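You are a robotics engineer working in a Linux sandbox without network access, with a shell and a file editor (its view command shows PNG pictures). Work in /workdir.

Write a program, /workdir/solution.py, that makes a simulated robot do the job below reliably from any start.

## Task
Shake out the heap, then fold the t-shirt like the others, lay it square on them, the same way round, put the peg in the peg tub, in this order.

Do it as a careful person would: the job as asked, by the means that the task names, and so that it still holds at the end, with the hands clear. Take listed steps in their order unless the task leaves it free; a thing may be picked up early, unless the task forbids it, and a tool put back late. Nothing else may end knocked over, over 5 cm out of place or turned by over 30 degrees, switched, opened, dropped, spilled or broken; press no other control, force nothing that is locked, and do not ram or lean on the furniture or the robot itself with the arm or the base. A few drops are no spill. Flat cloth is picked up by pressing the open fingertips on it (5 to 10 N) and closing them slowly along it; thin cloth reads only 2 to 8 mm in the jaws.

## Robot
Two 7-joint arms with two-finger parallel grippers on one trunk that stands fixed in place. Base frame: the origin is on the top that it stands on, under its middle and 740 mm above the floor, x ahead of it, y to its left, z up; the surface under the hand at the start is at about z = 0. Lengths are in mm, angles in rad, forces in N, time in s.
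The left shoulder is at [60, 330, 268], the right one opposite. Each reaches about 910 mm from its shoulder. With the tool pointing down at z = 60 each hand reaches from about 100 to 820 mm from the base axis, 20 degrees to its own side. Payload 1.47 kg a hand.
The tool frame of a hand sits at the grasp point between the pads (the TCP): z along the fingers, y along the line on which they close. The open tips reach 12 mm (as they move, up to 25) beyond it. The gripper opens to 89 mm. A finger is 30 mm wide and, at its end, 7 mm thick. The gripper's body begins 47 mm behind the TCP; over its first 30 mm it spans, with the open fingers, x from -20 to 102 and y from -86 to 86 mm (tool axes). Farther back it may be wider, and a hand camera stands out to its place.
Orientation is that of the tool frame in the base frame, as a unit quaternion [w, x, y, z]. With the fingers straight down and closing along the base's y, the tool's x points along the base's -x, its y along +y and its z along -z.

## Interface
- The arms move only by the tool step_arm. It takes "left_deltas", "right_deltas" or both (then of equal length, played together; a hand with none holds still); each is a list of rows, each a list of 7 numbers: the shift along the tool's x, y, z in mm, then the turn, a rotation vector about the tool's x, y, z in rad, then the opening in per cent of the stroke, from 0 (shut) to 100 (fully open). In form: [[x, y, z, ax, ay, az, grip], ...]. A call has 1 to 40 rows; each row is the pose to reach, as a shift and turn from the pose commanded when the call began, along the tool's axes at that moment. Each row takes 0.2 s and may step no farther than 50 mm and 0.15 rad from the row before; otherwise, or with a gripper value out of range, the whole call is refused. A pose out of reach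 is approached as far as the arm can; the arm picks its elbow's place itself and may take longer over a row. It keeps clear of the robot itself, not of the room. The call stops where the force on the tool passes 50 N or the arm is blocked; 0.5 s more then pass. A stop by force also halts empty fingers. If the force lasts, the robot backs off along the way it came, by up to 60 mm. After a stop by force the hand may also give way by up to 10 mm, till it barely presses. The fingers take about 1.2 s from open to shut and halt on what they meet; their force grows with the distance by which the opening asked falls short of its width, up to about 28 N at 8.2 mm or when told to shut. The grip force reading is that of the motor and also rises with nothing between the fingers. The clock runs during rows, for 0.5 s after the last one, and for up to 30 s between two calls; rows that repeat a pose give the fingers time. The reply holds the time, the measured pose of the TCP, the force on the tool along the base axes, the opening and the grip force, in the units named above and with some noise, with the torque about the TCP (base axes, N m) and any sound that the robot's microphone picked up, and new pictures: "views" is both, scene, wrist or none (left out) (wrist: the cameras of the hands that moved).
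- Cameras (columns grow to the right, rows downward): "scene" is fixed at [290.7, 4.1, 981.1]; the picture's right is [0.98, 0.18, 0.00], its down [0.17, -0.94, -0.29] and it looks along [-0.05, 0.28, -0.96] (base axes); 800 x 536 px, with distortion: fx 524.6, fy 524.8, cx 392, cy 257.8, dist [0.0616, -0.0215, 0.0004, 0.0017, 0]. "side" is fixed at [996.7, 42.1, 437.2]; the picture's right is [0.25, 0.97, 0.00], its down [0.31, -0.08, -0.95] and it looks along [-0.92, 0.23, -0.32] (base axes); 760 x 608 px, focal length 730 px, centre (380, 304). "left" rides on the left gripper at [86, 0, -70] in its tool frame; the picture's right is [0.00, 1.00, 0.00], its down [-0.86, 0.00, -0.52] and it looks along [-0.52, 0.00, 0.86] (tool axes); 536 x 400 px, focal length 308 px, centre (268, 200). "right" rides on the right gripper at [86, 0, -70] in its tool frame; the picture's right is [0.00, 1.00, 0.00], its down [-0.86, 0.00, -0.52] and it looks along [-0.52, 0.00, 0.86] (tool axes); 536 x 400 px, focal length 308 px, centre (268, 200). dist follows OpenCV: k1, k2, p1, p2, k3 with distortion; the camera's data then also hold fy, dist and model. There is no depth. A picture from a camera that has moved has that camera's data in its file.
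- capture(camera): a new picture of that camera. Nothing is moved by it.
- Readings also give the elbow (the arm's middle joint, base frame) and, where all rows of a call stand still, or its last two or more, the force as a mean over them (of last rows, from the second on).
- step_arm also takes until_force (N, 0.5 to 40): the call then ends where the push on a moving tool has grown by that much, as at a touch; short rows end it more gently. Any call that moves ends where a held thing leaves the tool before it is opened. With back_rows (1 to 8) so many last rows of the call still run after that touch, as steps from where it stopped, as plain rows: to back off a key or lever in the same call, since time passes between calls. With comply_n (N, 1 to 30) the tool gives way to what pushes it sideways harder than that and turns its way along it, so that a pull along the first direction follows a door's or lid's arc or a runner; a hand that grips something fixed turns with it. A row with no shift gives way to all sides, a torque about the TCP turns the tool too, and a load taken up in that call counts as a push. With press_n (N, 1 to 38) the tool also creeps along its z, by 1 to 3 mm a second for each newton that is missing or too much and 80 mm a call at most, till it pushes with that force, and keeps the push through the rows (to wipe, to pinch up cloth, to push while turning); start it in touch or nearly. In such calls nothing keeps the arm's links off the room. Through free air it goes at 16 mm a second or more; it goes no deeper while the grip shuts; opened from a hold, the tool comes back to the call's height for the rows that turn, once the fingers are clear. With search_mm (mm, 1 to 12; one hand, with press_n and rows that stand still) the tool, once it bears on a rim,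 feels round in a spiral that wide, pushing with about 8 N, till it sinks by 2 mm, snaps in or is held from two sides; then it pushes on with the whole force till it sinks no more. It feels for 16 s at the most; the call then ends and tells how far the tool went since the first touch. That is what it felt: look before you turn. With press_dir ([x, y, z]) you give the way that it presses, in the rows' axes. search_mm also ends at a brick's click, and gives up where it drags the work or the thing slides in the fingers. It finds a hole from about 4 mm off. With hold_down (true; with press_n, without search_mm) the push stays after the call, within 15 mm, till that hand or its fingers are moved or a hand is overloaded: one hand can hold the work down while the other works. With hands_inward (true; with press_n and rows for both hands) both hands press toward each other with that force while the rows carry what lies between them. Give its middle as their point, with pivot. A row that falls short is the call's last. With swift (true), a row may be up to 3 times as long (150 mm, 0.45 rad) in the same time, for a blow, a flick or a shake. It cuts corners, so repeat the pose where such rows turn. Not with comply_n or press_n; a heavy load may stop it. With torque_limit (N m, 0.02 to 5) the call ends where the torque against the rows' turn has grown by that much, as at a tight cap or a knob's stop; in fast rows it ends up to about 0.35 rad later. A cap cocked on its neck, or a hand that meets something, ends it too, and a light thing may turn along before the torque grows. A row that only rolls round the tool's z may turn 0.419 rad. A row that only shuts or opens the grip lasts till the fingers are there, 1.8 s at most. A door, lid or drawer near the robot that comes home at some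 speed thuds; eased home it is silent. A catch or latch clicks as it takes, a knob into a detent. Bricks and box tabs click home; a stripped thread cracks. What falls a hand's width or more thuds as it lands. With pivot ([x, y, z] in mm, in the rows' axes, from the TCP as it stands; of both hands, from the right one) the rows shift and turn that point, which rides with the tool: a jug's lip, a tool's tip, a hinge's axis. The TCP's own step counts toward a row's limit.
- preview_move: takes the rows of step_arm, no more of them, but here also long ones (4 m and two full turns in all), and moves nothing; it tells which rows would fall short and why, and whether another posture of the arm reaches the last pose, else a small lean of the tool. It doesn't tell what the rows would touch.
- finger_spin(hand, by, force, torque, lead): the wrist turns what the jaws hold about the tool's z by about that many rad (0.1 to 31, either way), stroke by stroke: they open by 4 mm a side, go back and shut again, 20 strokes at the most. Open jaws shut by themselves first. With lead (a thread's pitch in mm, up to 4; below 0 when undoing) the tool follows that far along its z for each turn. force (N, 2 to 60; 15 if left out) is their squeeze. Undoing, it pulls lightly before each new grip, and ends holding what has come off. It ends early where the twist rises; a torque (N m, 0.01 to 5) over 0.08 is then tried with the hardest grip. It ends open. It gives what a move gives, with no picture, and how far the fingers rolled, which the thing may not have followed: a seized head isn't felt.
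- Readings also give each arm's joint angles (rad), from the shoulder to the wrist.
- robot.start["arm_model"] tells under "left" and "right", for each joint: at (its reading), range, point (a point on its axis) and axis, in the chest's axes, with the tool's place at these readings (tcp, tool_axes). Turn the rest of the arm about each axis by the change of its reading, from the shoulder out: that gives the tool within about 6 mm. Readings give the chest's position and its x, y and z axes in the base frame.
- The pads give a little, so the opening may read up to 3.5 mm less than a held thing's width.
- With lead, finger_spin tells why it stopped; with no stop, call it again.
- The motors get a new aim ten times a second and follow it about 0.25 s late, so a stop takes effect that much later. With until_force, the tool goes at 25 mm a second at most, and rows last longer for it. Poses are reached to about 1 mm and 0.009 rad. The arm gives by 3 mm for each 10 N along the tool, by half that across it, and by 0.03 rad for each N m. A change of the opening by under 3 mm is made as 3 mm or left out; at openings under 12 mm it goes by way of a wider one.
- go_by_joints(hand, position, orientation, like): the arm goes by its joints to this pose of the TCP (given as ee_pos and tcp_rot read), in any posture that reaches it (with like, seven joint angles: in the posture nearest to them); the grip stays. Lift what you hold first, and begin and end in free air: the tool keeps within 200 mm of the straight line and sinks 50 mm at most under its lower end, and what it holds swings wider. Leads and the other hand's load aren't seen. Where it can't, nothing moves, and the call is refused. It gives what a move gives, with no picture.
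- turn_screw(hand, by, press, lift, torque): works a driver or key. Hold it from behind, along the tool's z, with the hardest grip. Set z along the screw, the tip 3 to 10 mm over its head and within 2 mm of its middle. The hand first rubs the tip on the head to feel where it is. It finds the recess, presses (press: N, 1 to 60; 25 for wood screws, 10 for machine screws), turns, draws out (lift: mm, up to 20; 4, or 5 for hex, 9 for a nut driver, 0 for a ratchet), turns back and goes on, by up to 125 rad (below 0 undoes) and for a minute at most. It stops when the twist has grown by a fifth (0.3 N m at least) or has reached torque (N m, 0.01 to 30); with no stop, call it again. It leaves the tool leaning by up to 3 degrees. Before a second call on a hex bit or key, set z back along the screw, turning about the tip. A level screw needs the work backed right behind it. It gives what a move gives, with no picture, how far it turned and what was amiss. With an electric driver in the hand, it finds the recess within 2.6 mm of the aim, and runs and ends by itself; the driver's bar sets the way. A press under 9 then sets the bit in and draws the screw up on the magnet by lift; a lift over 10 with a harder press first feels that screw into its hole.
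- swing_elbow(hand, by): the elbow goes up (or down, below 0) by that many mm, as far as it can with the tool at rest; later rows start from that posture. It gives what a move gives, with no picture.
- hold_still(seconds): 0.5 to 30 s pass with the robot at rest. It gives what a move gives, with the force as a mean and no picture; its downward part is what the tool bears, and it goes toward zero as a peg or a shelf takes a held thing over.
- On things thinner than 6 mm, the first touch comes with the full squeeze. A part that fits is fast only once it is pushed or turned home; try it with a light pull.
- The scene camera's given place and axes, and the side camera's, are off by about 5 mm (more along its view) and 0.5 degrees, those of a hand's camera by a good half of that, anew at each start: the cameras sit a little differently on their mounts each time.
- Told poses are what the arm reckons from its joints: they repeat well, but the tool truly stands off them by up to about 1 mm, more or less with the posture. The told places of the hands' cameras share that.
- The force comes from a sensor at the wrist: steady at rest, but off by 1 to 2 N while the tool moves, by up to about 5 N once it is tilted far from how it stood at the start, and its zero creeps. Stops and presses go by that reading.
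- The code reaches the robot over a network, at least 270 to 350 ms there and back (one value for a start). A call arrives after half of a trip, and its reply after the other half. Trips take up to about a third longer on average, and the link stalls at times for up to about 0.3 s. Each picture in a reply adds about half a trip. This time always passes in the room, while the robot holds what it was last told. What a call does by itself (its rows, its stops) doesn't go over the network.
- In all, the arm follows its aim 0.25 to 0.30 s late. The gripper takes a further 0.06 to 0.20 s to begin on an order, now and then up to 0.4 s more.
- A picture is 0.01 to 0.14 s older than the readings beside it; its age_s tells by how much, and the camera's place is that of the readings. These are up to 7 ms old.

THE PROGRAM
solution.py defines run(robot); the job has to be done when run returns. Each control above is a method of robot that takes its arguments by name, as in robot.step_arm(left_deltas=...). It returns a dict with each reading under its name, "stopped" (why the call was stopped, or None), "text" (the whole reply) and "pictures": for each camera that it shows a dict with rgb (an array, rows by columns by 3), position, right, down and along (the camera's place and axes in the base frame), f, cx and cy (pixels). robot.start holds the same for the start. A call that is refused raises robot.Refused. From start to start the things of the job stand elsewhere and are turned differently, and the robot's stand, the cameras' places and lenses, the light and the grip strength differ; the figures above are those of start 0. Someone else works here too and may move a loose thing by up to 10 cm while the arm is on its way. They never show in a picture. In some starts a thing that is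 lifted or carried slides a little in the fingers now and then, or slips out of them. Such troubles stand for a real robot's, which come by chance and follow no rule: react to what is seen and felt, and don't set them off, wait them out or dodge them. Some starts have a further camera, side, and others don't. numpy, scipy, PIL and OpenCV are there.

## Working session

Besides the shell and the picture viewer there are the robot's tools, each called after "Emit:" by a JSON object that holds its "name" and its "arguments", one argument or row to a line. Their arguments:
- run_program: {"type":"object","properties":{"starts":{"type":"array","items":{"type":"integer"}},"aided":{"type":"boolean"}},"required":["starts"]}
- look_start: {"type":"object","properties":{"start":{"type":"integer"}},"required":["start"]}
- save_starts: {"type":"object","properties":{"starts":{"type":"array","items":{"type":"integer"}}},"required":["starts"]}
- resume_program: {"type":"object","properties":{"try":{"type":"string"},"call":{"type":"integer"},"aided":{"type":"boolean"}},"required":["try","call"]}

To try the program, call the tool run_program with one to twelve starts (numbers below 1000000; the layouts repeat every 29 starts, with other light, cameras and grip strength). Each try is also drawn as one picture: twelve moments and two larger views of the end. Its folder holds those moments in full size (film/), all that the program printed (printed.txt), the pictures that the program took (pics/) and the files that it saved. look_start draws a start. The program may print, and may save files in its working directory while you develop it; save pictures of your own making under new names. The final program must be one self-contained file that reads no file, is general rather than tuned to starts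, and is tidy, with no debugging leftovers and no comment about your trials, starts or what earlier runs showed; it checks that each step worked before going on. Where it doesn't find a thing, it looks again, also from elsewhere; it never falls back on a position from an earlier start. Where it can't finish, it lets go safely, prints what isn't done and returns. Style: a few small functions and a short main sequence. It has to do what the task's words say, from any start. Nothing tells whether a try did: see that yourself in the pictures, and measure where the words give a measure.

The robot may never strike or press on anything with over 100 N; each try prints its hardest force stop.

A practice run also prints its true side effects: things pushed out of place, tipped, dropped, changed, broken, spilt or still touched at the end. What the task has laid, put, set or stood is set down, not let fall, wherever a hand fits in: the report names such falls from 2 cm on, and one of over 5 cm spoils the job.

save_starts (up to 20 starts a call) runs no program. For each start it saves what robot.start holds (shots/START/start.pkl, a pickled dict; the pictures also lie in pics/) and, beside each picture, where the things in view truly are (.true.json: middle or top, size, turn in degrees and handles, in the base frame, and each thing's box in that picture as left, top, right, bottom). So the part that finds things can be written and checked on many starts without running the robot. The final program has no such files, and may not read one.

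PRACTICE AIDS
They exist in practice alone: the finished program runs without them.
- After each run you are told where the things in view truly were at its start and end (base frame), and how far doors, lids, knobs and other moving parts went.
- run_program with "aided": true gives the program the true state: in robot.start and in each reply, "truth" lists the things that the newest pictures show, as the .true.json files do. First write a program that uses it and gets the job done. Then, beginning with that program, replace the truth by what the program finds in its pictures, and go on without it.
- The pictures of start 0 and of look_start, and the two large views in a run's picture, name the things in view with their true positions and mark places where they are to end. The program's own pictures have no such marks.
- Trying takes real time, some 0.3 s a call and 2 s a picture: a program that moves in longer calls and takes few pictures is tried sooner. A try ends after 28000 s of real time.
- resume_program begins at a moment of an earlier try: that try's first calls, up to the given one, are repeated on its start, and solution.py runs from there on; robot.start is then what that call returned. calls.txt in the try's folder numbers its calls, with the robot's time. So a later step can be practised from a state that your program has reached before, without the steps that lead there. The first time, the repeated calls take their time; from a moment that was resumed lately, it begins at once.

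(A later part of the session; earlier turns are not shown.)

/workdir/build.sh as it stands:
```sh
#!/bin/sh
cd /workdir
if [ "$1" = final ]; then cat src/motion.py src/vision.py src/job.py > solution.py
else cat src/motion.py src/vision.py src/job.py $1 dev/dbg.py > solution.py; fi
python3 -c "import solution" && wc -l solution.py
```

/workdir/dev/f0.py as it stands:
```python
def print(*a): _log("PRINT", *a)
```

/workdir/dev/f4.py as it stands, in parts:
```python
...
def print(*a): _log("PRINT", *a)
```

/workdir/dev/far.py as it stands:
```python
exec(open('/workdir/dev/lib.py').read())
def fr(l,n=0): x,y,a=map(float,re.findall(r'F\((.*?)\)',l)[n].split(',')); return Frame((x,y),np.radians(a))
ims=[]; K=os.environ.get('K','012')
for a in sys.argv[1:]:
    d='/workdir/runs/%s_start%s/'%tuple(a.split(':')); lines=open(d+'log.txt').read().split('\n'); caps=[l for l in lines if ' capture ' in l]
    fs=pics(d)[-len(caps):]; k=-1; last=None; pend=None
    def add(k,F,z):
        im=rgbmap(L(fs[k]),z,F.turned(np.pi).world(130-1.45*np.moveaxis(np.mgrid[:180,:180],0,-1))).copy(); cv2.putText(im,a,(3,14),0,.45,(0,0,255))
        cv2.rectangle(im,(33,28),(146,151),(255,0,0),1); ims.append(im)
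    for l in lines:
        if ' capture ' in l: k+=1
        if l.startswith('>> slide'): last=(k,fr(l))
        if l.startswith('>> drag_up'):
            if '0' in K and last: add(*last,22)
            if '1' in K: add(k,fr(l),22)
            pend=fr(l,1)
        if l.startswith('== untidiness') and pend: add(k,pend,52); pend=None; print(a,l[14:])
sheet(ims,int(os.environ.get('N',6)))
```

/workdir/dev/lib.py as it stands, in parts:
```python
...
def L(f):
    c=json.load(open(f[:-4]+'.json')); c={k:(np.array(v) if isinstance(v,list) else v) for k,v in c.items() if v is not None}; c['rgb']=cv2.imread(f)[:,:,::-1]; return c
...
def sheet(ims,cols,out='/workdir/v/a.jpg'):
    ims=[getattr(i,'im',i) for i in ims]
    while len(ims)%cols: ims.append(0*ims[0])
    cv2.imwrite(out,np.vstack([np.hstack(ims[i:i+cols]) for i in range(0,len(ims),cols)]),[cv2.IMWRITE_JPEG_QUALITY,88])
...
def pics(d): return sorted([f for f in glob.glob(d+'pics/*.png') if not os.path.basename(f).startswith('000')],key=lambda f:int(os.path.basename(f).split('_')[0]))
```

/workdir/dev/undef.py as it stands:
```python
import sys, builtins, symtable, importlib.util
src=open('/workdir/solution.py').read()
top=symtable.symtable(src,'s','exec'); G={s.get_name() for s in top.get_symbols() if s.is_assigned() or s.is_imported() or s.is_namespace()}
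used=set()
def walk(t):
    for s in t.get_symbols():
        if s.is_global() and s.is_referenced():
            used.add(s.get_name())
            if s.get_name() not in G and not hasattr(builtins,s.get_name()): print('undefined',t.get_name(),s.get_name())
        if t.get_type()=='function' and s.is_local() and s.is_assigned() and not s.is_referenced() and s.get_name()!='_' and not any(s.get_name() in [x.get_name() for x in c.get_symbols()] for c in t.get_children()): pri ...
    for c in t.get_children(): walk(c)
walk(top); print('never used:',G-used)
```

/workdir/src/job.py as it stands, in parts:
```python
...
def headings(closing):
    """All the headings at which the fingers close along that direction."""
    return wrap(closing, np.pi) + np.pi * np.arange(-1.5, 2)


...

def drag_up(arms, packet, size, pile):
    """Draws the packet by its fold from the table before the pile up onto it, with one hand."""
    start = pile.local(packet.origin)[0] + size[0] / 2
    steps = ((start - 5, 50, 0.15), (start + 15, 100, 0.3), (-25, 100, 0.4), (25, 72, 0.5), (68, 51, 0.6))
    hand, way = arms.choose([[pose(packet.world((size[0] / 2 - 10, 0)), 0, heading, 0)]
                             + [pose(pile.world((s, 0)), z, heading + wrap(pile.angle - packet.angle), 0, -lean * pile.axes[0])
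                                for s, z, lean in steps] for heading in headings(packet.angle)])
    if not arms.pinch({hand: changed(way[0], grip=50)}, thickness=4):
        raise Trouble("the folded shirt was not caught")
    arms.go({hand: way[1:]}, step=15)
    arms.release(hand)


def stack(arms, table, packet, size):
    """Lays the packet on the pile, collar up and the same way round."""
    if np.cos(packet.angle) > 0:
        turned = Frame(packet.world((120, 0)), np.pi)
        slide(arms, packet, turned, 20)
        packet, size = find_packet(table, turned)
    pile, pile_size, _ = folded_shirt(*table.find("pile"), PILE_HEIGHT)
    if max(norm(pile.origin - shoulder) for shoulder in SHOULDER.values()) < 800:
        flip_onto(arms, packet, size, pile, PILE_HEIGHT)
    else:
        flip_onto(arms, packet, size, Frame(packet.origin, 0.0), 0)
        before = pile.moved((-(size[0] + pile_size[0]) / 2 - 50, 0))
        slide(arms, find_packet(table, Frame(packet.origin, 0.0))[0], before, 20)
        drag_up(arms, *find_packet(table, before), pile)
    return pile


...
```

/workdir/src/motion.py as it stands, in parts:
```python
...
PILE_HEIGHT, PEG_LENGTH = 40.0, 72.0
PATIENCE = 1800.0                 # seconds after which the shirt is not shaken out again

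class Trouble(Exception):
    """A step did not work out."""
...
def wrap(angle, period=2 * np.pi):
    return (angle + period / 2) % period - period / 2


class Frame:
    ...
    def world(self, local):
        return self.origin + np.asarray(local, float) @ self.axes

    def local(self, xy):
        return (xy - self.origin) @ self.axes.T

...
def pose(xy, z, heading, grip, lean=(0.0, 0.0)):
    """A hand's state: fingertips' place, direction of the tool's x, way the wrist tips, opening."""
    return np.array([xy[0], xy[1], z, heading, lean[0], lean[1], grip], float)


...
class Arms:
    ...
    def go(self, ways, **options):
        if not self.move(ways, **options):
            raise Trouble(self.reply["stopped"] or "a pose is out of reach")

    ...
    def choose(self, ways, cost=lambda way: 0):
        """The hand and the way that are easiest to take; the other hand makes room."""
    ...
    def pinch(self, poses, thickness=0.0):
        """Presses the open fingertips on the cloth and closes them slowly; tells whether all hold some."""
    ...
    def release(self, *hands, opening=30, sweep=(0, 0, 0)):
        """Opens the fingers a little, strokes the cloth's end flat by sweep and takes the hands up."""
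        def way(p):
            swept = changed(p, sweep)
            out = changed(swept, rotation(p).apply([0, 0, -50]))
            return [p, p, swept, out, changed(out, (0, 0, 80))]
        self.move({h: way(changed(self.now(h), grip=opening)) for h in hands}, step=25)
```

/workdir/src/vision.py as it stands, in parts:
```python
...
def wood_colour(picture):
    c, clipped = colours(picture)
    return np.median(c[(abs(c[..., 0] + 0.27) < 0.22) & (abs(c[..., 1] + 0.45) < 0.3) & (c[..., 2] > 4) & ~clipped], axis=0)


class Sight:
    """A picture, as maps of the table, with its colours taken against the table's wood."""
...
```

Emit:
{"name": "resume_program", "arguments": {
  "try": "041_start132",
  "call": 167
}}

```text
start 132: the program ran to its end; ended at 439 s after 15 calls; force stops 0; side effects: none; picture: runs/048_start132/film.png
truly, at the start (base frame, mm): yellow t-shirt middle [158.0, 152.0, 32.0], its own corners (two of the hem, then the upper outer ends) [[213.0, 188.0, 2.0], [174.0, 173.0, 2.0], [79.0, 201.0, 4.0], [194.0, 60.0, 1.0]], the middle of its top edge [78.0, 107.0, 9.0], 25% lying open; peg middle [53.0, -221.0, 8.0], turned -154.0 degrees; peg tub top [222.0, -171.0, 4.0], turned -50.0 degrees; washing basket middle [491.0, -327.0, 38.0], turned -177.0 degrees; peg tub middle [222.0, -171.0, 25.0], turned -50.0 degrees
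truly, at the end (base frame, mm): yellow t-shirt middle [115.0, 529.0, 53.0], its own corners (two of the hem, then the upper outer ends) [[196.0, 598.0, 53.0], [178.0, 505.0, 48.0], [85.0, 538.0, 62.0], [108.0, 563.0, 45.0]], the middle of its top edge [212.0, 508.0, 51.0], 30% lying open; peg middle [53.0, -221.0, 8.0], turned -154.0 degrees; peg tub top [222.0, -171.0, 4.0], turned -50.0 degrees; washing basket middle [491.0, -327.0, 38.0], turned -177.0 degrees; folded teal t-shirt middle [138.0, 531.0, 30.0], turned -98.0 degrees; folded pink t-shirt middle [146.0, 526.0, 10.0], turned -101.0 degrees; peg tub middle [222.0, -171.0, 25.0], turned -50.0 degrees
```

Emit:
{"name": "resume_program", "arguments": {
  "try": "034_start74",
  "call": 262
}}

```text
start 74: the program ran to its end; ended at 653 s after 15 calls; force stops 0; side effects: none; picture: runs/049_start74/film.png
truly, at the start (base frame, mm): yellow t-shirt middle [158.0, 152.0, 32.0], its own corners (two of the hem, then the upper outer ends) [[213.0, 188.0, 2.0], [174.0, 173.0, 2.0], [79.0, 201.0, 4.0], [194.0, 60.0, 1.0]], the middle of its top edge [78.0, 107.0, 9.0], 25% lying open; peg middle [53.0, -221.0, 8.0], turned -154.0 degrees; peg tub top [222.0, -171.0, 4.0], turned -50.0 degrees; washing basket middle [491.0, -327.0, 38.0], turned -177.0 degrees; peg tub middle [222.0, -171.0, 25.0], turned -50.0 degrees
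truly, at the end (base frame, mm): yellow t-shirt middle [122.0, 526.0, 55.0], its own corners (two of the hem, then the upper outer ends) [[204.0, 561.0, 54.0], [172.0, 480.0, 49.0], [116.0, 487.0, 59.0], [139.0, 569.0, 50.0]], the middle of its top edge [209.0, 488.0, 49.0], 27% lying open; peg middle [53.0, -221.0, 8.0], turned -154.0 degrees; peg tub top [222.0, -171.0, 4.0], turned -50.0 degrees; washing basket middle [491.0, -327.0, 38.0], turned -177.0 degrees; folded teal t-shirt middle [138.0, 531.0, 30.0], turned -98.0 degrees; folded pink t-shirt middle [146.0, 526.0, 10.0], turned -101.0 degrees; peg tub middle [222.0, -171.0, 25.0], turned -50.0 degrees
```

Emit:
{"name": "resume_program", "arguments": {
  "try": "034_start74",
  "call": 262
}}

```text
start 74: the program ran to its end; ended at 656 s after 15 calls; force stops 0; side effects: none; picture: runs/050_start74/film.png
truly, at the start (base frame, mm): yellow t-shirt middle [158.0, 152.0, 32.0], its own corners (two of the hem, then the upper outer ends) [[213.0, 188.0, 2.0], [174.0, 173.0, 2.0], [79.0, 201.0, 4.0], [194.0, 60.0, 1.0]], the middle of its top edge [78.0, 107.0, 9.0], 25% lying open; peg middle [53.0, -221.0, 8.0], turned -154.0 degrees; peg tub top [222.0, -171.0, 4.0], turned -50.0 degrees; washing basket middle [491.0, -327.0, 38.0], turned -177.0 degrees; peg tub middle [222.0, -171.0, 25.0], turned -50.0 degrees
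truly, at the end (base frame, mm): yellow t-shirt middle [121.0, 528.0, 56.0], its own corners (two of the hem, then the upper outer ends) [[202.0, 556.0, 53.0], [167.0, 473.0, 46.0], [118.0, 491.0, 60.0], [134.0, 572.0, 51.0]], the middle of its top edge [203.0, 489.0, 55.0], 26% lying open; peg middle [53.0, -221.0, 8.0], turned -154.0 degrees; peg tub top [222.0, -171.0, 4.0], turned -50.0 degrees; washing basket middle [491.0, -327.0, 38.0], turned -177.0 degrees; folded teal t-shirt middle [138.0, 531.0, 30.0], turned -98.0 degrees; folded pink t-shirt middle [146.0, 526.0, 10.0], turned -101.0 degrees; peg tub middle [222.0, -171.0, 25.0], turned -50.0 degrees
```

```bash
cd /workdir; K=2 N=6 python3 dev/far.py 047:132 048:132 040:74 049:74 050:74; for r in 047 048 049 050; do grep -h "^9 step\|^10 step" runs/${r}_*/log.txt | cut -c1-70; done
```

```text
047:132 (8.23,5.89,4.44)
048:132 (14.73,13.44,6.24)
040:74 (12.53,10.45,3.79)
049:74 (12.74,10.57,9.85)
050:74 (9.98,11.64,13.16)
9 step 421.6 l[286, 511, 33] F[1.0, 0.3, 6.0] w7.9 e[86, 309, 564]  
10 step 426.7 l[98, 532, 74] F[3.8, -1.4, 7.7] w7.3 e[86, 230, 547]  
9 step 422.4 l[293, 510, 34] F[0.8, -0.5, 7.3] w10.8 e[88, 312, 564]  
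10 step 427.4 l[107, 530, 74] F[3.7, -1.7, 8.6] w9.9 e[88, 230, 547]  
9 step 636.6 l[287, 504, 31] F[1.4, -1.2, 7.8] w8.4 e[87, 308, 564]  
10 step 641.8 l[96, 531, 74] F[2.6, -1.2, 4.8] w7.1 e[90, 221, 543]  
9 step 639.0 l[296, 503, 34] F[0.7, -0.1, 8.0] w9.2 e[88, 308, 564]  
10 step 644.1 l[107, 530, 75] F[4.3, -1.6, 8.1] w7.6 e[88, 225, 545]  
```

View /workdir/v/a.jpg

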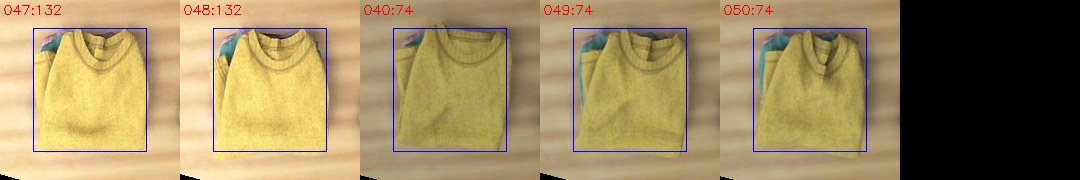

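```bash
cd /workdir && python3 - <<'EOF'
p='src/job.py'; s=open(p).read()
old=s[s.index("def drag_up("):s.index("def stack(")]
new='''def drag_up(arms, packet, size, pile):
    """Draws the packet by its fold from the table before the pile up onto it, with one hand."""
    fold = packet.world((size[0] / 2 - 18, 0))
    start = pile.local(fold)[0]
    steps = ((start + 5, 45, 0.15), (start + 28, 90, 0.3), (-35, 95, 0.4), (15, 72, 0.5), (56, 53, 0.6))
    hand, way = arms.choose([[pose(fold, 0, heading, 65)]
                             + [pose(pile.world((s, 0)), z, heading + wrap(pile.angle - packet.angle), 0, -lean * pile.axes[0])
                                for s, z, lean in steps] for heading in headings(packet.angle)])
    if not arms.pinch({hand: way[0]}, thickness=4):
        raise Trouble("the folded shirt was not caught")
    arms.go({hand: way[1:]}, step=15)
    arms.release(hand)


'''
s=s.replace(old,new)
open(p,'w').write(s)
EOF
sed -i 's/PATIENCE = 1800.0 /PATIENCE = 2400.0 /' src/motion.py
./build.sh dev/f0.py; python3 dev/undef.py | grep -v unused
```

```text
948 solution.py
never used: {'_LOG'}
```

Emit:
{"name": "run_program", "arguments": {
  "starts": [156,161,109,110,111,112,113,114,115,120,128,124]
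}}

```text
start 156: the program ran to its end; ended at 546 s after 221 calls; force stops 0; side effects: none; picture: runs/051_start156/film.png
truly, at the start (base frame, mm): yellow t-shirt middle [108.0, 152.0, 32.0], its own corners (two of the hem, then the upper outer ends) [[163.0, 188.0, 2.0], [124.0, 173.0, 2.0], [29.0, 201.0, 4.0], [144.0, 60.0, 1.0]], the middle of its top edge [28.0, 107.0, 9.0], 25% lying open; peg middle [25.0, -212.0, 8.0], turned 134.0 degrees; peg tub top [180.0, -141.0, 4.0], turned -61.0 degrees; washing basket middle [449.0, -409.0, 38.0], turned -174.0 degrees; peg tub middle [180.0, -141.0, 25.0], turned -61.0 degrees
truly, at the end (base frame, mm): yellow t-shirt middle [84.0, 506.0, 53.0], its own corners (two of the hem, then the upper outer ends) [[147.0, 550.0, 44.0], [147.0, 461.0, 48.0], [67.0, 520.0, 50.0], [107.0, 492.0, 46.0]], the middle of its top edge [182.0, 501.0, 26.0], 30% lying open; peg middle [181.0, -144.0, 12.0], turned 118.0 degrees; peg tub top [180.0, -141.0, 4.0], turned -61.0 degrees; washing basket middle [449.0, -409.0, 38.0], turned -174.0 degrees; peg tub middle [180.0, -141.0, 25.0], turned -61.0 degrees

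start 161: the program ran to its end; ended at 2463 s after 1041 calls; force stops 0; side effects: none; picture: runs/051_start161/film.png
truly, at the start (base frame, mm): yellow t-shirt middle [158.0, 152.0, 32.0], its own corners (two of the hem, then the upper outer ends) [[213.0, 188.0, 2.0], [174.0, 173.0, 2.0], [79.0, 201.0, 4.0], [194.0, 60.0, 1.0]], the middle of its top edge [78.0, 107.0, 9.0], 25% lying open; peg middle [53.0, -221.0, 8.0], turned -154.0 degrees; peg tub top [222.0, -171.0, 4.0], turned -50.0 degrees; washing basket middle [491.0, -327.0, 38.0], turned -177.0 degrees; peg tub middle [222.0, -171.0, 25.0], turned -50.0 degrees
truly, at the end (base frame, mm): yellow t-shirt middle [509.0, 84.0, 8.0], its own corners (two of the hem, then the upper outer ends) [[431.0, 73.0, 16.0], [547.0, -105.0, 2.0], [373.0, -18.0, 7.0], [598.0, 281.0, 13.0]], the middle of its top edge [422.0, 176.0, 12.0], 59% lying open; peg middle [220.0, -175.0, 12.0], turned -143.0 degrees; peg tub top [222.0, -171.0, 4.0], turned -50.0 degrees; washing basket middle [491.0, -327.0, 38.0], turned -177.0 degrees; peg tub middle [222.0, -171.0, 25.0], turned -50.0 degrees; folded teal t-shirt middle [135.0, 531.0, 30.0], turned -99.0 degrees; folded pink t-shirt middle [146.0, 526.0, 10.0], turned -101.0 degrees

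start 109: the program ran to its end; ended at 437 s after 182 calls; force stops 0; side effects: none; picture: runs/051_start109/film.png
truly, at the start (base frame, mm): yellow t-shirt middle [342.0, 98.0, 32.0], its own corners (two of the hem, then the upper outer ends) [[287.0, 62.0, 2.0], [326.0, 77.0, 2.0], [421.0, 48.0, 4.0], [306.0, 190.0, 1.0]], the middle of its top edge [422.0, 143.0, 9.0], 25% lying open; peg middle [404.0, 454.0, 8.0], turned 87.0 degrees; peg tub top [272.0, 473.0, 4.0], turned 104.0 degrees; peg tub middle [272.0, 473.0, 25.0], turned 104.0 degrees; folded teal t-shirt middle [369.0, -176.0, 30.0], turned 76.0 degrees; folded pink t-shirt middle [361.0, -169.0, 10.0], turned 73.0 degrees
truly, at the end (base frame, mm): yellow t-shirt middle [380.0, -181.0, 54.0], its own corners (two of the hem, then the upper outer ends) [[314.0, -224.0, 46.0], [320.0, -137.0, 46.0], [367.0, -208.0, 55.0], [395.0, -172.0, 51.0]], the middle of its top edge [288.0, -157.0, 42.0], 28% lying open; peg middle [272.0, 474.0, 12.0], turned 103.0 degrees; peg tub top [272.0, 473.0, 4.0], turned 104.0 degrees; peg tub middle [272.0, 473.0, 25.0], turned 104.0 degrees; folded teal t-shirt middle [369.0, -177.0, 30.0], turned 76.0 degrees; folded pink t-shirt middle [361.0, -170.0, 10.0], turned 74.0 degrees

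start 110: the program ran to its end; ended at 440 s after 195 calls; force stops 0; side effects: none; picture: runs/051_start110/film.png
truly, at the start (base frame, mm): yellow t-shirt middle [392.0, 148.0, 32.0], its own corners (two of the hem, then the upper outer ends) [[337.0, 112.0, 2.0], [376.0, 127.0, 2.0], [471.0, 98.0, 4.0], [356.0, 240.0, 1.0]], the middle of its top edge [472.0, 193.0, 9.0], 25% lying open; peg middle [481.0, 534.0, 8.0], turned 50.0 degrees; peg tub top [325.0, 501.0, 4.0], turned 88.0 degrees; folded teal t-shirt middle [417.0, -110.0, 30.0], turned 94.0 degrees; peg tub middle [325.0, 501.0, 25.0], turned 88.0 degrees; folded pink t-shirt middle [407.0, -116.0, 10.0], turned 91.0 degrees
truly, at the end (base frame, mm): yellow t-shirt middle [425.0, -107.0, 55.0], its own corners (two of the hem, then the upper outer ends) [[360.0, -136.0, 54.0], [341.0, -79.0, 43.0], [437.0, -125.0, 52.0], [431.0, -89.0, 57.0]], the middle of its top edge [333.0, -113.0, 42.0], 27% lying open; peg middle [326.0, 504.0, 12.0], turned 88.0 degrees; peg tub top [325.0, 501.0, 4.0], turned 88.0 degrees; peg tub middle [325.0, 501.0, 25.0], turned 88.0 degrees; folded teal t-shirt middle [417.0, -110.0, 30.0], turned 94.0 degrees; folded pink t-shirt middle [408.0, -115.0, 10.0], turned 91.0 degrees

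start 111: the program ran to its end; ended at 618 s after 280 calls; force stops 0; side effects: none; picture: runs/051_start111/film.png
truly, at the start (base frame, mm): yellow t-shirt middle [278.0, 72.0, 32.0], its own corners (two of the hem, then the upper outer ends) [[333.0, 108.0, 2.0], [294.0, 93.0, 2.0], [199.0, 121.0, 4.0], [314.0, -20.0, 1.0]], the middle of its top edge [198.0, 27.0, 9.0], 25% lying open; peg middle [403.0, 395.0, 8.0], turned -109.0 degrees; peg tub top [248.0, 384.0, 4.0], turned 73.0 degrees; peg tub middle [248.0, 384.0, 25.0], turned 73.0 degrees; folded teal t-shirt middle [323.0, -229.0, 30.0], turned 81.0 degrees; folded pink t-shirt middle [315.0, -223.0, 10.0], turned 79.0 degrees
truly, at the end (base frame, mm): yellow t-shirt middle [334.0, -230.0, 55.0], its own corners (two of the hem, then the upper outer ends) [[269.0, -303.0, 57.0], [279.0, -207.0, 52.0], [333.0, -200.0, 50.0], [342.0, -265.0, 53.0]], the middle of its top edge [236.0, -213.0, 41.0], 29% lying open; peg middle [248.0, 384.0, 12.0], turned -105.0 degrees; peg tub top [250.0, 384.0, 4.0], turned 73.0 degrees; folded teal t-shirt middle [323.0, -229.0, 30.0], turned 82.0 degrees; peg tub middle [250.0, 384.0, 25.0], turned 73.0 degrees; folded pink t-shirt middle [315.0, -224.0, 10.0], turned 79.0 degrees

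start 112: the program ran to its end; ended at 614 s after 265 calls; force stops 0; side effects: none; picture: runs/051_start112/film.png
truly, at the start (base frame, mm): yellow t-shirt middle [278.0, 72.0, 32.0], its own corners (two of the hem, then the upper outer ends) [[333.0, 108.0, 2.0], [294.0, 93.0, 2.0], [199.0, 121.0, 4.0], [314.0, -20.0, 1.0]], the middle of its top edge [198.0, 27.0, 9.0], 25% lying open; peg middle [385.0, 389.0, 8.0], turned 146.0 degrees; peg tub top [246.0, 387.0, 4.0], turned 57.0 degrees; peg tub middle [246.0, 387.0, 25.0], turned 57.0 degrees; folded teal t-shirt middle [348.0, -254.0, 30.0], turned 67.0 degrees; folded pink t-shirt middle [340.0, -250.0, 10.0], turned 64.0 degrees
truly, at the end (base frame, mm): yellow t-shirt middle [361.0, -258.0, 55.0], its own corners (two of the hem, then the upper outer ends) [[282.0, -242.0, 47.0], [299.0, -182.0, 48.0], [349.0, -285.0, 60.0], [333.0, -250.0, 52.0]], the middle of its top edge [280.0, -224.0, 54.0], 26% lying open; peg middle [252.0, 382.0, 12.0], turned 146.0 degrees; peg tub top [254.0, 383.0, 4.0], turned 57.0 degrees; folded teal t-shirt middle [348.0, -254.0, 30.0], turned 67.0 degrees; folded pink t-shirt middle [340.0, -250.0, 10.0], turned 64.0 degrees; peg tub middle [254.0, 383.0, 25.0], turned 57.0 degrees

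start 113: the program ran to its end; ended at 410 s after 176 calls; force stops 0; side effects: none; picture: runs/051_start113/film.png
truly, at the start (base frame, mm): yellow t-shirt middle [378.0, 72.0, 32.0], its own corners (two of the hem, then the upper outer ends) [[433.0, 108.0, 2.0], [394.0, 93.0, 2.0], [299.0, 121.0, 4.0], [414.0, -20.0, 1.0]], the middle of its top edge [298.0, 27.0, 9.0], 25% lying open; peg middle [461.0, 428.0, 8.0], turned 62.0 degrees; peg tub top [271.0, 456.0, 4.0], turned 94.0 degrees; peg tub middle [271.0, 456.0, 25.0], turned 94.0 degrees; folded teal t-shirt middle [439.0, -221.0, 30.0], turned 81.0 degrees; folded pink t-shirt middle [431.0, -216.0, 10.0], turned 79.0 degrees
truly, at the end (base frame, mm): yellow t-shirt middle [453.0, -228.0, 57.0], its own corners (two of the hem, then the upper outer ends) [[384.0, -253.0, 47.0], [391.0, -186.0, 45.0], [471.0, -227.0, 59.0], [482.0, -227.0, 45.0]], the middle of its top edge [362.0, -219.0, 42.0], 27% lying open; peg middle [275.0, 459.0, 12.0], turned 93.0 degrees; peg tub top [271.0, 456.0, 4.0], turned 94.0 degrees; folded teal t-shirt middle [439.0, -222.0, 30.0], turned 81.0 degrees; peg tub middle [271.0, 456.0, 25.0], turned 94.0 degrees; folded pink t-shirt middle [431.0, -217.0, 10.0], turned 79.0 degrees

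start 114: the program ran to its end; ended at 445 s after 200 calls; force stops 0; side effects: none; picture: runs/051_start114/film.png
truly, at the start (base frame, mm): yellow t-shirt middle [378.0, 72.0, 32.0], its own corners (two of the hem, then the upper outer ends) [[433.0, 108.0, 2.0], [394.0, 93.0, 2.0], [299.0, 121.0, 4.0], [414.0, -20.0, 1.0]], the middle of its top edge [298.0, 27.0, 9.0], 25% lying open; peg middle [464.0, 369.0, 8.0], turned 29.0 degrees; peg tub top [327.0, 424.0, 4.0], turned 115.0 degrees; peg tub middle [327.0, 424.0, 25.0], turned 115.0 degrees; folded teal t-shirt middle [425.0, -281.0, 30.0], turned 96.0 degrees; folded pink t-shirt middle [415.0, -288.0, 10.0], turned 93.0 degrees
truly, at the end (base frame, mm): yellow t-shirt middle [444.0, -289.0, 54.0], its own corners (two of the hem, then the upper outer ends) [[359.0, -382.0, 29.0], [368.0, -252.0, 48.0], [428.0, -232.0, 49.0], [458.0, -284.0, 62.0]], the middle of its top edge [360.0, -298.0, 45.0], 27% lying open; peg middle [323.0, 421.0, 12.0], turned 26.0 degrees; peg tub top [327.0, 424.0, 4.0], turned 115.0 degrees; folded teal t-shirt middle [425.0, -281.0, 30.0], turned 96.0 degrees; peg tub middle [327.0, 424.0, 25.0], turned 115.0 degrees; folded pink t-shirt middle [415.0, -288.0, 10.0], turned 93.0 degrees

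start 115: the program ran to its end; ended at 1593 s after 655 calls; force stops 0; side effects: none; picture: runs/051_start115/film.png
truly, at the start (base frame, mm): yellow t-shirt middle [328.0, 122.0, 32.0], its own corners (two of the hem, then the upper outer ends) [[383.0, 158.0, 2.0], [344.0, 143.0, 2.0], [249.0, 171.0, 4.0], [364.0, 30.0, 1.0]], the middle of its top edge [248.0, 77.0, 9.0], 25% lying open; peg middle [426.0, 432.0, 8.0], turned 92.0 degrees; peg tub top [258.0, 468.0, 4.0], turned 74.0 degrees; folded teal t-shirt middle [418.0, -164.0, 30.0], turned 102.0 degrees; peg tub middle [258.0, 468.0, 25.0], turned 74.0 degrees; folded pink t-shirt middle [409.0, -175.0, 10.0], turned 99.0 degrees
truly, at the end (base frame, mm): yellow t-shirt middle [423.0, -158.0, 54.0], its own corners (two of the hem, then the upper outer ends) [[368.0, -215.0, 50.0], [356.0, -146.0, 48.0], [407.0, -177.0, 63.0], [405.0, -143.0, 51.0]], the middle of its top edge [336.0, -185.0, 42.0], 30% lying open; peg middle [253.0, 474.0, 12.0], turned 74.0 degrees; peg tub top [258.0, 468.0, 4.0], turned 74.0 degrees; peg tub middle [258.0, 468.0, 25.0], turned 74.0 degrees; folded teal t-shirt middle [420.0, -163.0, 30.0], turned 101.0 degrees; folded pink t-shirt middle [411.0, -174.0, 10.0], turned 99.0 degrees

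start 120: the program ran to its end; ended at 448 s after 186 calls; force stops 0; side effects: none; picture: runs/051_start120/film.png
truly, at the start (base frame, mm): yellow t-shirt middle [292.0, 148.0, 32.0], its own corners (two of the hem, then the upper outer ends) [[237.0, 112.0, 2.0], [276.0, 127.0, 2.0], [371.0, 99.0, 4.0], [256.0, 240.0, 1.0]], the middle of its top edge [372.0, 193.0, 9.0], 25% lying open; peg middle [384.0, 469.0, 8.0], turned 72.0 degrees; peg tub top [189.0, 532.0, 4.0], turned 90.0 degrees; peg tub middle [189.0, 532.0, 25.0], turned 90.0 degrees; folded teal t-shirt middle [283.0, -124.0, 30.0], turned 59.0 degrees; folded pink t-shirt middle [275.0, -123.0, 10.0], turned 57.0 degrees
truly, at the end (base frame, mm): yellow t-shirt middle [290.0, -126.0, 54.0], its own corners (two of the hem, then the upper outer ends) [[179.0, -149.0, 48.0], [254.0, -61.0, 46.0], [287.0, -146.0, 49.0], [301.0, -110.0, 48.0]], the middle of its top edge [214.0, -72.0, 42.0], 30% lying open; peg middle [190.0, 534.0, 12.0], turned 90.0 degrees; peg tub top [189.0, 532.0, 4.0], turned 90.0 degrees; peg tub middle [189.0, 532.0, 25.0], turned 90.0 degrees; folded teal t-shirt middle [284.0, -124.0, 30.0], turned 59.0 degrees; folded pink t-shirt middle [276.0, -124.0, 10.0], turned 57.0 degrees

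start 128: the program ran to its end; ended at 430 s after 174 calls; force stops 0; side effects: none; picture: runs/051_start128/film.png
truly, at the start (base frame, mm): yellow t-shirt middle [428.0, 22.0, 32.0], its own corners (two of the hem, then the upper outer ends) [[483.0, 58.0, 2.0], [444.0, 43.0, 2.0], [349.0, 71.0, 4.0], [464.0, -70.0, 1.0]], the middle of its top edge [348.0, -23.0, 9.0], 25% lying open; peg middle [557.0, 339.0, 8.0], turned -150.0 degrees; peg tub top [431.0, 300.0, 4.0], turned 75.0 degrees; peg tub middle [431.0, 300.0, 25.0], turned 75.0 degrees; folded teal t-shirt middle [489.0, -303.0, 30.0], turned 113.0 degrees; folded pink t-shirt middle [483.0, -315.0, 10.0], turned 110.0 degrees; washing basket middle [197.0, 538.0, 38.0], turned -11.0 degrees
truly, at the end (base frame, mm): yellow t-shirt middle [501.0, -305.0, 56.0], its own corners (two of the hem, then the upper outer ends) [[447.0, -377.0, 54.0], [418.0, -290.0, 44.0], [527.0, -319.0, 61.0], [520.0, -304.0, 47.0]], the middle of its top edge [417.0, -342.0, 43.0], 27% lying open; peg middle [436.0, 303.0, 12.0], turned -104.0 degrees; peg tub top [431.0, 300.0, 4.0], turned 75.0 degrees; folded teal t-shirt middle [491.0, -300.0, 30.0], turned 111.0 degrees; peg tub middle [431.0, 300.0, 25.0], turned 75.0 degrees; folded pink t-shirt middle [485.0, -313.0, 10.0], turned 109.0 degrees; washing basket middle [197.0, 538.0, 38.0], turned -11.0 degrees

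start 124: the program ran to its end; ended at 437 s after 186 calls; force stops 0; side effects: none; picture: runs/051_start124/film.png
truly, at the start (base frame, mm): yellow t-shirt middle [392.0, 48.0, 32.0], its own corners (two of the hem, then the upper outer ends) [[337.0, 12.0, 2.0], [376.0, 27.0, 2.0], [471.0, -2.0, 4.0], [356.0, 140.0, 1.0]], the middle of its top edge [472.0, 93.0, 9.0], 25% lying open; peg middle [464.0, 412.0, 8.0], turned 177.0 degrees; peg tub top [303.0, 341.0, 4.0], turned 76.0 degrees; peg tub middle [303.0, 341.0, 25.0], turned 76.0 degrees; washing basket middle [95.0, 568.0, 38.0], turned 12.0 degrees
truly, at the end (base frame, mm): yellow t-shirt middle [428.0, -247.0, 55.0], its own corners (two of the hem, then the upper outer ends) [[349.0, -277.0, 46.0], [371.0, -218.0, 49.0], [443.0, -275.0, 56.0], [439.0, -218.0, 54.0]], the middle of its top edge [330.0, -215.0, 40.0], 28% lying open; peg middle [301.0, 342.0, 12.0], turned 165.0 degrees; peg tub top [303.0, 341.0, 4.0], turned 76.0 degrees; folded teal t-shirt middle [416.0, -242.0, 30.0], turned 77.0 degrees; peg tub middle [303.0, 341.0, 25.0], turned 76.0 degrees; folded pink t-shirt middle [408.0, -236.0, 10.0], turned 74.0 degrees
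```

```bash
cd /workdir
H=140 python3 dev/fin.py 051; for s in 156 161 111 112 115; do echo "== $s"; grep -h "PRINT\|leant\|hardest" runs/051_start$s/log.txt | cut -c1-120 | sort | uniq -c | head; done
```

```text
 109.0 TH        w[134 152 156 154 132] |u-82..86 v-84..83 |u-84..97 v-78..90 18/11/5 11/5/8 9/11/6 0.00) ok
 110.0 TH        w[138 150 163 156 142] |u-83..83 v-81..81 |u-83..95 v-79..84 18/13/7 6/3/8 5/9/6 -4.50) ok
 111.0 TTTTH     w[148 149 151 143 129] |u-82..81 v-80..78 |u-87..96 v-79..93 14/9/3 8/4/9 15/14/14 15.00) ok
 112.0 TTTH      w[129 144 149 147 147] |u-84..88 v-78..78 |u-85..86 v-82..79 14/10/6 1/2/3 3/3/5 -3.00) ok
 113.0 TH        w[126 141 156 146 132] |u-81..84 v-80..80 |u-88..90 v-77..85 13/10/5 7/5/10 5/5/4 -6.00) ok
 114.0 THH       w[140 140 155 149 135] |u-85..87 v-84..80 |u-89..77 v-76..99 11/8/5 8/6/12 17/20/10 1.50) ok
 115.0 TTTHH     w[134 151 166 162 140] 20/10/5  pile a pose is out of reach
 115.1 cTTTH     w[137 151 164 167 149] |u-81..84 v-90..92 24/15/9 26/14/6 29/15/6  pile the shirt on the pile is not neat
 115.2 cTHTH     w[131 150 162 159 147] |u-81..84 v-81..81 |u-83..95 v-89..83 15/8/4 6/4/6 14/10/2 -7.50) ok
 120.0 TH        w[136 153 168 160 136] |u-83..87 v-84..83 |u-81..94 v-87..89 20/13/7 11/6/7 17/10/6 7.50) ok
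 124.0 TH        w[139 149 155 149 134] |u-82..85 v-81..80 |u-83..99 v-80..81 12/6/3 6/3/9 9/12/5 13.50) ok
 128.0 TH        w[142 150 151 145 141] |u-84..84 v-78..79 |u-85..89 v-74..85 19/16/2 2/1/3 0/6/2 0.00) ok
 156.0 cTHH      w[139 153 166 162 148] |u-85..87 v-82..81 |u-94..100 v-90..81 17/9/4 7/4/6 20/11/3 9.00) ok
 161.0 cTHHH     w[130 142 148 134 127] |u-84..86 v-80..78 |u-71..104 v-74..73 9/6/7 1/1/11 11/16/8 7.20) pile the collar is not in the middle on top, like the others
 161.1 cTTHH     w[136 149 152 142 131] |u-85..86 v-76..73 15/10/3 7/5/9 26/16/12  pile the shirt on the pile is not neat
 161.2 cTTHHHTHH  w[135 145 141 144 146] |u-83..85 v-81..75 15/11/8 3/3/13 31/29/8 -7.50) pile the shirt on the pile is not neat
 161.3 cTTTTTTT   the shirt would not lie flat
== 156
== 161
      1 1034 step 2450.0 r[220, -154, 175] F[2.2, 0.7, -2.2] w34.3 e[61, -453, 539] ['the right forearm leant on something, up t
      1 PRINT Not done: folding the t-shirt onto the pile (the shirt would not lie flat)
      1 PRINT Starting over: the collar is not in the middle on top, like the others
      2 PRINT Starting over: the shirt on the pile is not neat
== 111
== 112
      1 PRINT Trying again: the peg is no longer where it was
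== 115
      1 PRINT Starting over: a pose is out of reach
      1 PRINT Starting over: the shirt on the pile is not neat
```

View /workdir/v/a.jpg

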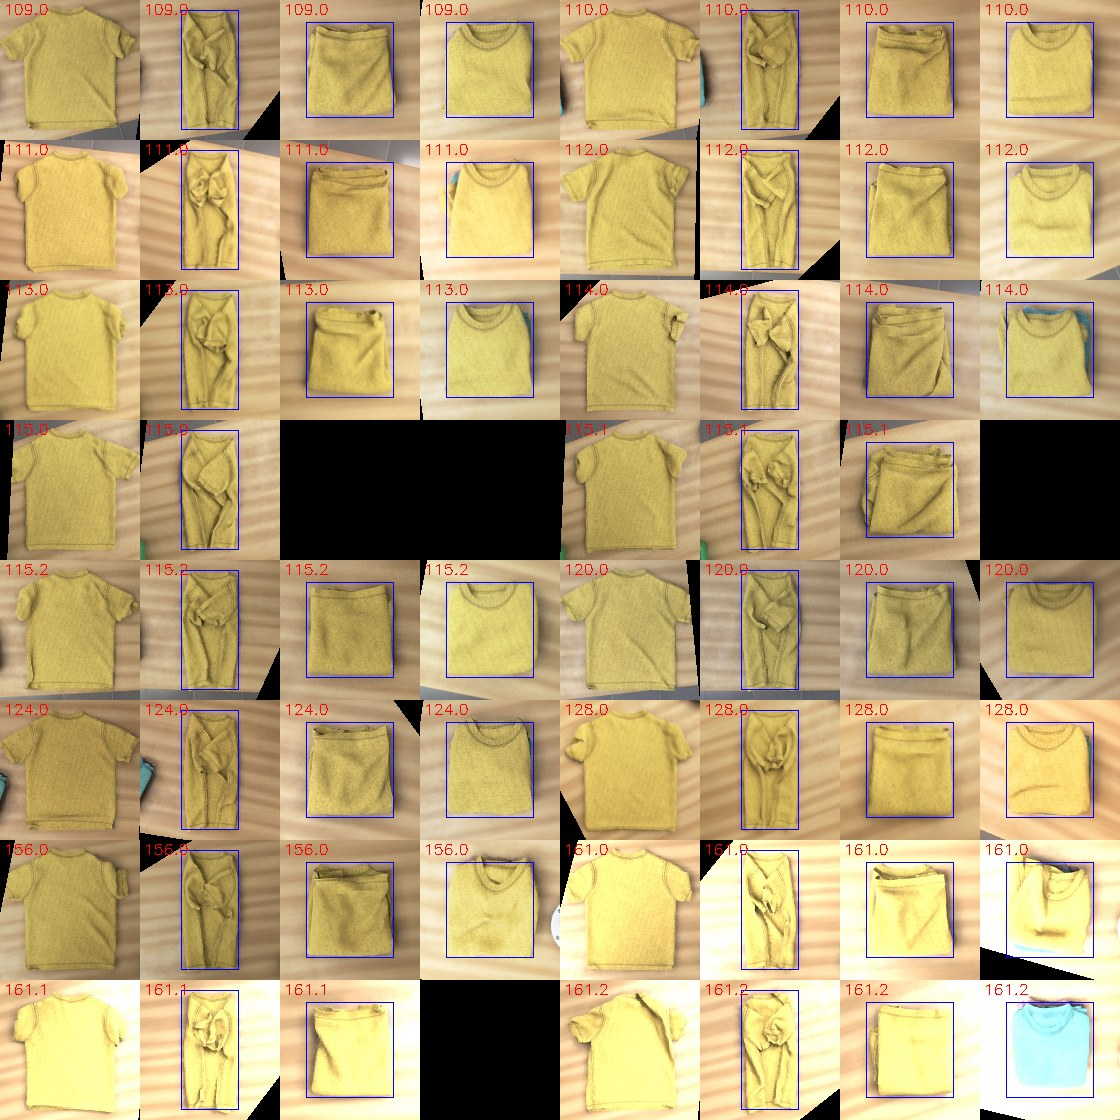

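```bash
cd /workdir && grep -n -B8 "!! fold_in_half\|!! fold_onto_pile a pose" runs/051_start115/log.txt | cut -c1-420 | head -24; grep -h "leant" runs/051_start161/log.txt | cut -c1-400 | head -3; awk '/>> carry_peg/{f=1} f' runs/051_start161/log.txt | cut -c1-130 | head -14
```

```text
254-== body_frame F(219,233,-15)
255-<< fold_sides (F(219,233,-15),mask49862)
256-== untidiness (20.02,10.46,4.92)
257->> fold_in_half (,,F(219,233,-15),mask49862)
258-206 go_b 502.0 l[354, 277, 184] F[0.2, -0.7, -0.1] w89.0 e[-41, 249, 536] r[410, -380, 315] F[-0.1, 0.1, 0.4] w89.0 e[-13, -319, 556]  
259-207 go_b 504.9 l[354, 277, 184] F[-0.4, 0.0, 0.0] w89.0 e[-42, 248, 535] r[329, 184, 184] F[-0.3, -0.2, 0.3] w89.0 e[103, -191, 527]  
260-208 step 506.4 l[354, 277, 185] F[0.0, -0.3, 0.0] w33.9 e[-43, 248, 535] r[330, 183, 185] F[0.3, 0.3, 0.4] w33.9 e[103, -193, 529]  
261-209 step 508.5 l[246, 274, 84] F[0.1, -0.2, -0.1] w33.9 e[-32, 288, 548] r[230, 186, 98] F[-0.1, -0.4, 0.1] w33.9 e[81, -178, 523] ['right hand out of reach, approached as far as the arm can: row 4 (row 4: the arm would meet the other arm; short by 20.0 mm and 0.035 rad)'] 
262:!! fold_in_half a pose is out of reach
263:!! fold_onto_pile a pose is out of reach
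1034 step 2450.0 r[220, -154, 175] F[2.2, 0.7, -2.2] w34.3 e[61, -453, 539] ['the right forearm leant on something, up to 27 N'] 
>> carry_peg (,,F(51,-222,-154),F(221,-173,40))
1026 go_b 2432.0 l[410, 380, 315] F[0.3, 0.2, -1.0] w88.8 e[-12, 319, 557] r[49, -205, 180] F[1.1, 0.4, -3.1] w88.8 e[75, -400, 55
1027 step 2433.4 r[49, -205, 180] F[1.0, 0.6, -3.0] w48.9 e[75, -400, 557]  
1028 step 2435.5 r[49, -210, 59] F[1.8, 0.8, -2.6] w48.9 e[75, -400, 557]  
1029 capture {'camera': 'right'}
1030 step 2438.4 r[50, -210, 32] F[2.1, 1.1, -1.2] w49.1 e[71, -381, 561] ["stopped in row 6 (right hand): the force on the tool c
1031 step 2440.7 r[49, -210, 32] F[1.7, 0.7, -2.4] w16.5 e[71, -381, 561]  
1032 step 2443.3 r[221, -158, 109] F[1.2, 0.8, -3.2] w16.5 e[78, -318, 565]  
1033 step 2446.7 r[220, -167, 47] F[1.6, 0.8, -2.8] w16.5 e[73, -388, 560]  
1034 step 2450.0 r[220, -154, 175] F[2.2, 0.7, -2.2] w34.3 e[61, -453, 539] ['the right forearm leant on something, up to 27 N'] 
<< carry_peg None
1035 go_b 2452.8 l[410, 380, 315] F[0.2, 0.1, -0.9] w88.8 e[-12, 319, 557] r[280, -174, 266] F[2.0, 0.2, -1.8] w34.3 e[7, -407, 55
1036 step 2454.2 r[279, -173, 266] F[2.0, 0.2, -2.0] w88.8 e[8, -406, 551]  
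1037 capture {'camera': 'right'}
```

```bash
cd /workdir && K=012 N=6 python3 dev/far.py 051:156 051:161; grep -A7 ">> drag_up" runs/051_start161/log.txt runs/051_start156/log.txt | grep "drag_up\|w[0-9]\.\|w1[0-9]\." | cut -c15-140
```

```text
051:156 (19.69,11.01,3.01)
051:161 (10.96,15.94,8.20)
051:161 (26.10,16.00,11.54)
051:161 (30.62,28.55,8.10)
161/log.txt:>> drag_up (,F(357,464,-187),[159.0, 123.6],F(142,521,173))
161/log.txt-219 step 535.6 l[298, 473, 34] F[1.1, -0.6, 7.7] w8.9 e[81, 286, 562]  
161/log.txt-220 step 541.2 l[102, 525, 75] F[4.4, -0.9, 7.7] w8.4 e[90, 216, 541]  
161/log.txt:>> drag_up (,F(350,476,-189),[141.6, 132.4],F(136,526,171))
161/log.txt-459 step 1097.4 l[299, 486, 34] F[-1.7, 0.4, 8.0] w11.1 e[82, 303, 564]  
161/log.txt-460 step 1102.7 l[96, 531, 75] F[4.0, -1.6, 7.5] w9.7 e[77, 230, 548]  
161/log.txt:>> drag_up (,F(350,482,-196),[148.8, 162.3],F(139,524,172))
161/log.txt-780 step 1898.1 l[298, 499, 33] F[0.3, 1.0, 6.9] w8.1 e[87, 310, 564]  
161/log.txt-781 step 1903.4 l[98, 530, 74] F[3.5, -1.9, 8.0] w7.6 e[88, 221, 544]  
156/log.txt:>> drag_up (,F(305,529,-177),[183.5, 172.1],F(94,510,185))
156/log.txt-193 step 482.3 l[234, 526, 32] F[0.1, 0.7, 7.0] w6.0 e[77, 291, 563]  
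156/log.txt-194 step 487.6 l[53, 507, 72] F[3.3, -0.1, 6.8] w5.2 e[96, 237, 548]  
```

View /workdir/v/a.jpg

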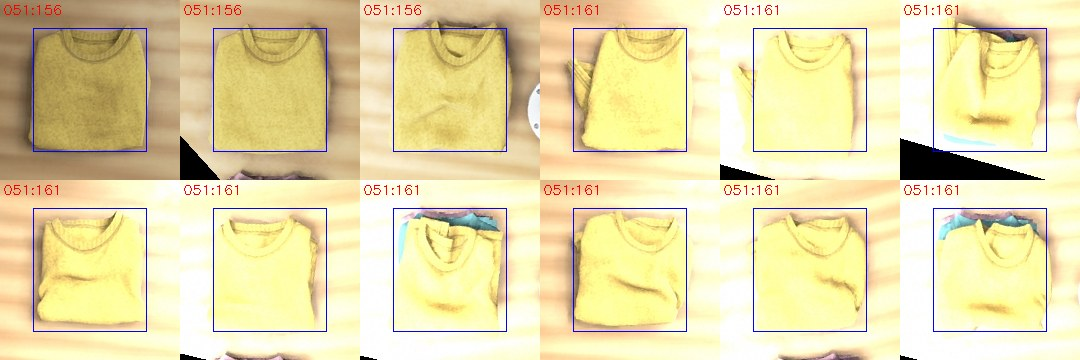

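```bash
cd /workdir && cat > dev/t11.py <<'EOF'
exec(open('/workdir/dev/lib.py').read())
rows=[]
for d in sorted(glob.glob('/workdir/runs/03[34]_start*/')+glob.glob('/workdir/runs/041_start*/')+glob.glob('/workdir/runs/051_start*/')):
    out=[]
    for cam in ('left','right'):
        fs=[f for f in pics(d) if cam in f][:45]
        fr=[(float((cv2.imread(f)[60:220,170:370,1]>=250).mean()),f) for f in fs]
        out.append(max(fr))
    rows.append((max(out)[0],d.split('/')[-2],[f'{a:.2f}' for a,_ in out],max(out)[1]))
for r in sorted(rows,reverse=True)[:12]: print(r[1:3],os.path.basename(r[3]))
pickle.dump([r[3] for r in sorted(rows,reverse=True)[:8]],open('/tmp/bright.pkl','wb'))
EOF
python3 dev/t11.py
cat > dev/t12.py <<'EOF'
exec(open('/workdir/dev/lib.py').read())
d='/workdir/runs/051_start161/'; lines=open(d+'log.txt').read().split('\n'); caps=[l for l in lines if ' capture ' in l]; fs=pics(d)[-len(caps):]
k=-1; sel=[]
for l in lines:
    if ' capture ' in l: k+=1
    if l.startswith(('>> drag_up','<< fold_sides')) or (l.startswith('== untidiness') and last.startswith('<< stack')): sel.append(fs[k])
    if l.startswith(('<<','==')): last=l
w=wood_colour(L([f for f in fs if 'left' in f][0])); print(w)
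ims=[]
for f in sel[:6]:
    p=L(f); rgb=p['rgb']; print(os.path.basename(f), [rgb[y,x].tolist() for x,y in ((268,150),(240,130),(150,150),(400,150),(268,40))])
    c=Sight(p,w).colours; a,b=c[...,0],c[...,1]; m=(abs(a)<.3)&(1.6*a-b>.14)
    im=cv2.imread(f); 
    cs=cv2.findContours(m.astype(np.uint8),cv2.RETR_LIST,cv2.CHAIN_APPROX_NONE)[0]; cv2.drawContours(im,cs,-1,(255,0,0),1); ims.append(im[:300,68:468])
sheet(ims,3)
EOF
python3 dev/t12.py
```

```text
('051_start161', ['0.95', '0.00']) 011_left.png
('051_start128', ['0.00', '0.37']) 021_right.png
('034_start38', ['0.00', '0.09']) 021_right.png
('051_start109', ['0.00', '0.06']) 021_right.png
('051_start115', ['0.00', '0.06']) 021_right.png
('041_start132', ['0.00', '0.04']) 314_right.png
('051_start111', ['0.03', '0.03']) 114_left.png
('051_start112', ['0.03', '0.00']) 115_left.png
('041_start103', ['0.02', '0.00']) 179_left.png
('034_start52', ['0.02', '0.00']) 180_left.png
('051_start156', ['0.00', '0.01']) 248_right.png
('041_start101', ['0.00', '0.00']) 016_right.png
[-0.18169332 -0.28249884  5.1892157 ]
206_left.png [[255, 253, 144], [255, 255, 151], [255, 254, 205], [255, 254, 195], [254, 254, 209]]
255_left.png [[255, 255, 157], [254, 255, 171], [255, 255, 209], [255, 255, 237], [255, 255, 178]]
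273_left.png [[110, 95, 47], [245, 235, 131], [254, 254, 200], [255, 255, 236], [255, 255, 151]]
452_left.png [[162, 135, 67], [249, 227, 137], [255, 255, 222], [254, 216, 161], [255, 245, 187]]
509_left.png [[255, 255, 169], [255, 255, 169], [254, 241, 180], [255, 255, 249], [255, 255, 242]]
519_left.png [[225, 195, 118], [255, 255, 178], [255, 255, 255], [255, 255, 255], [255, 255, 241]]
```

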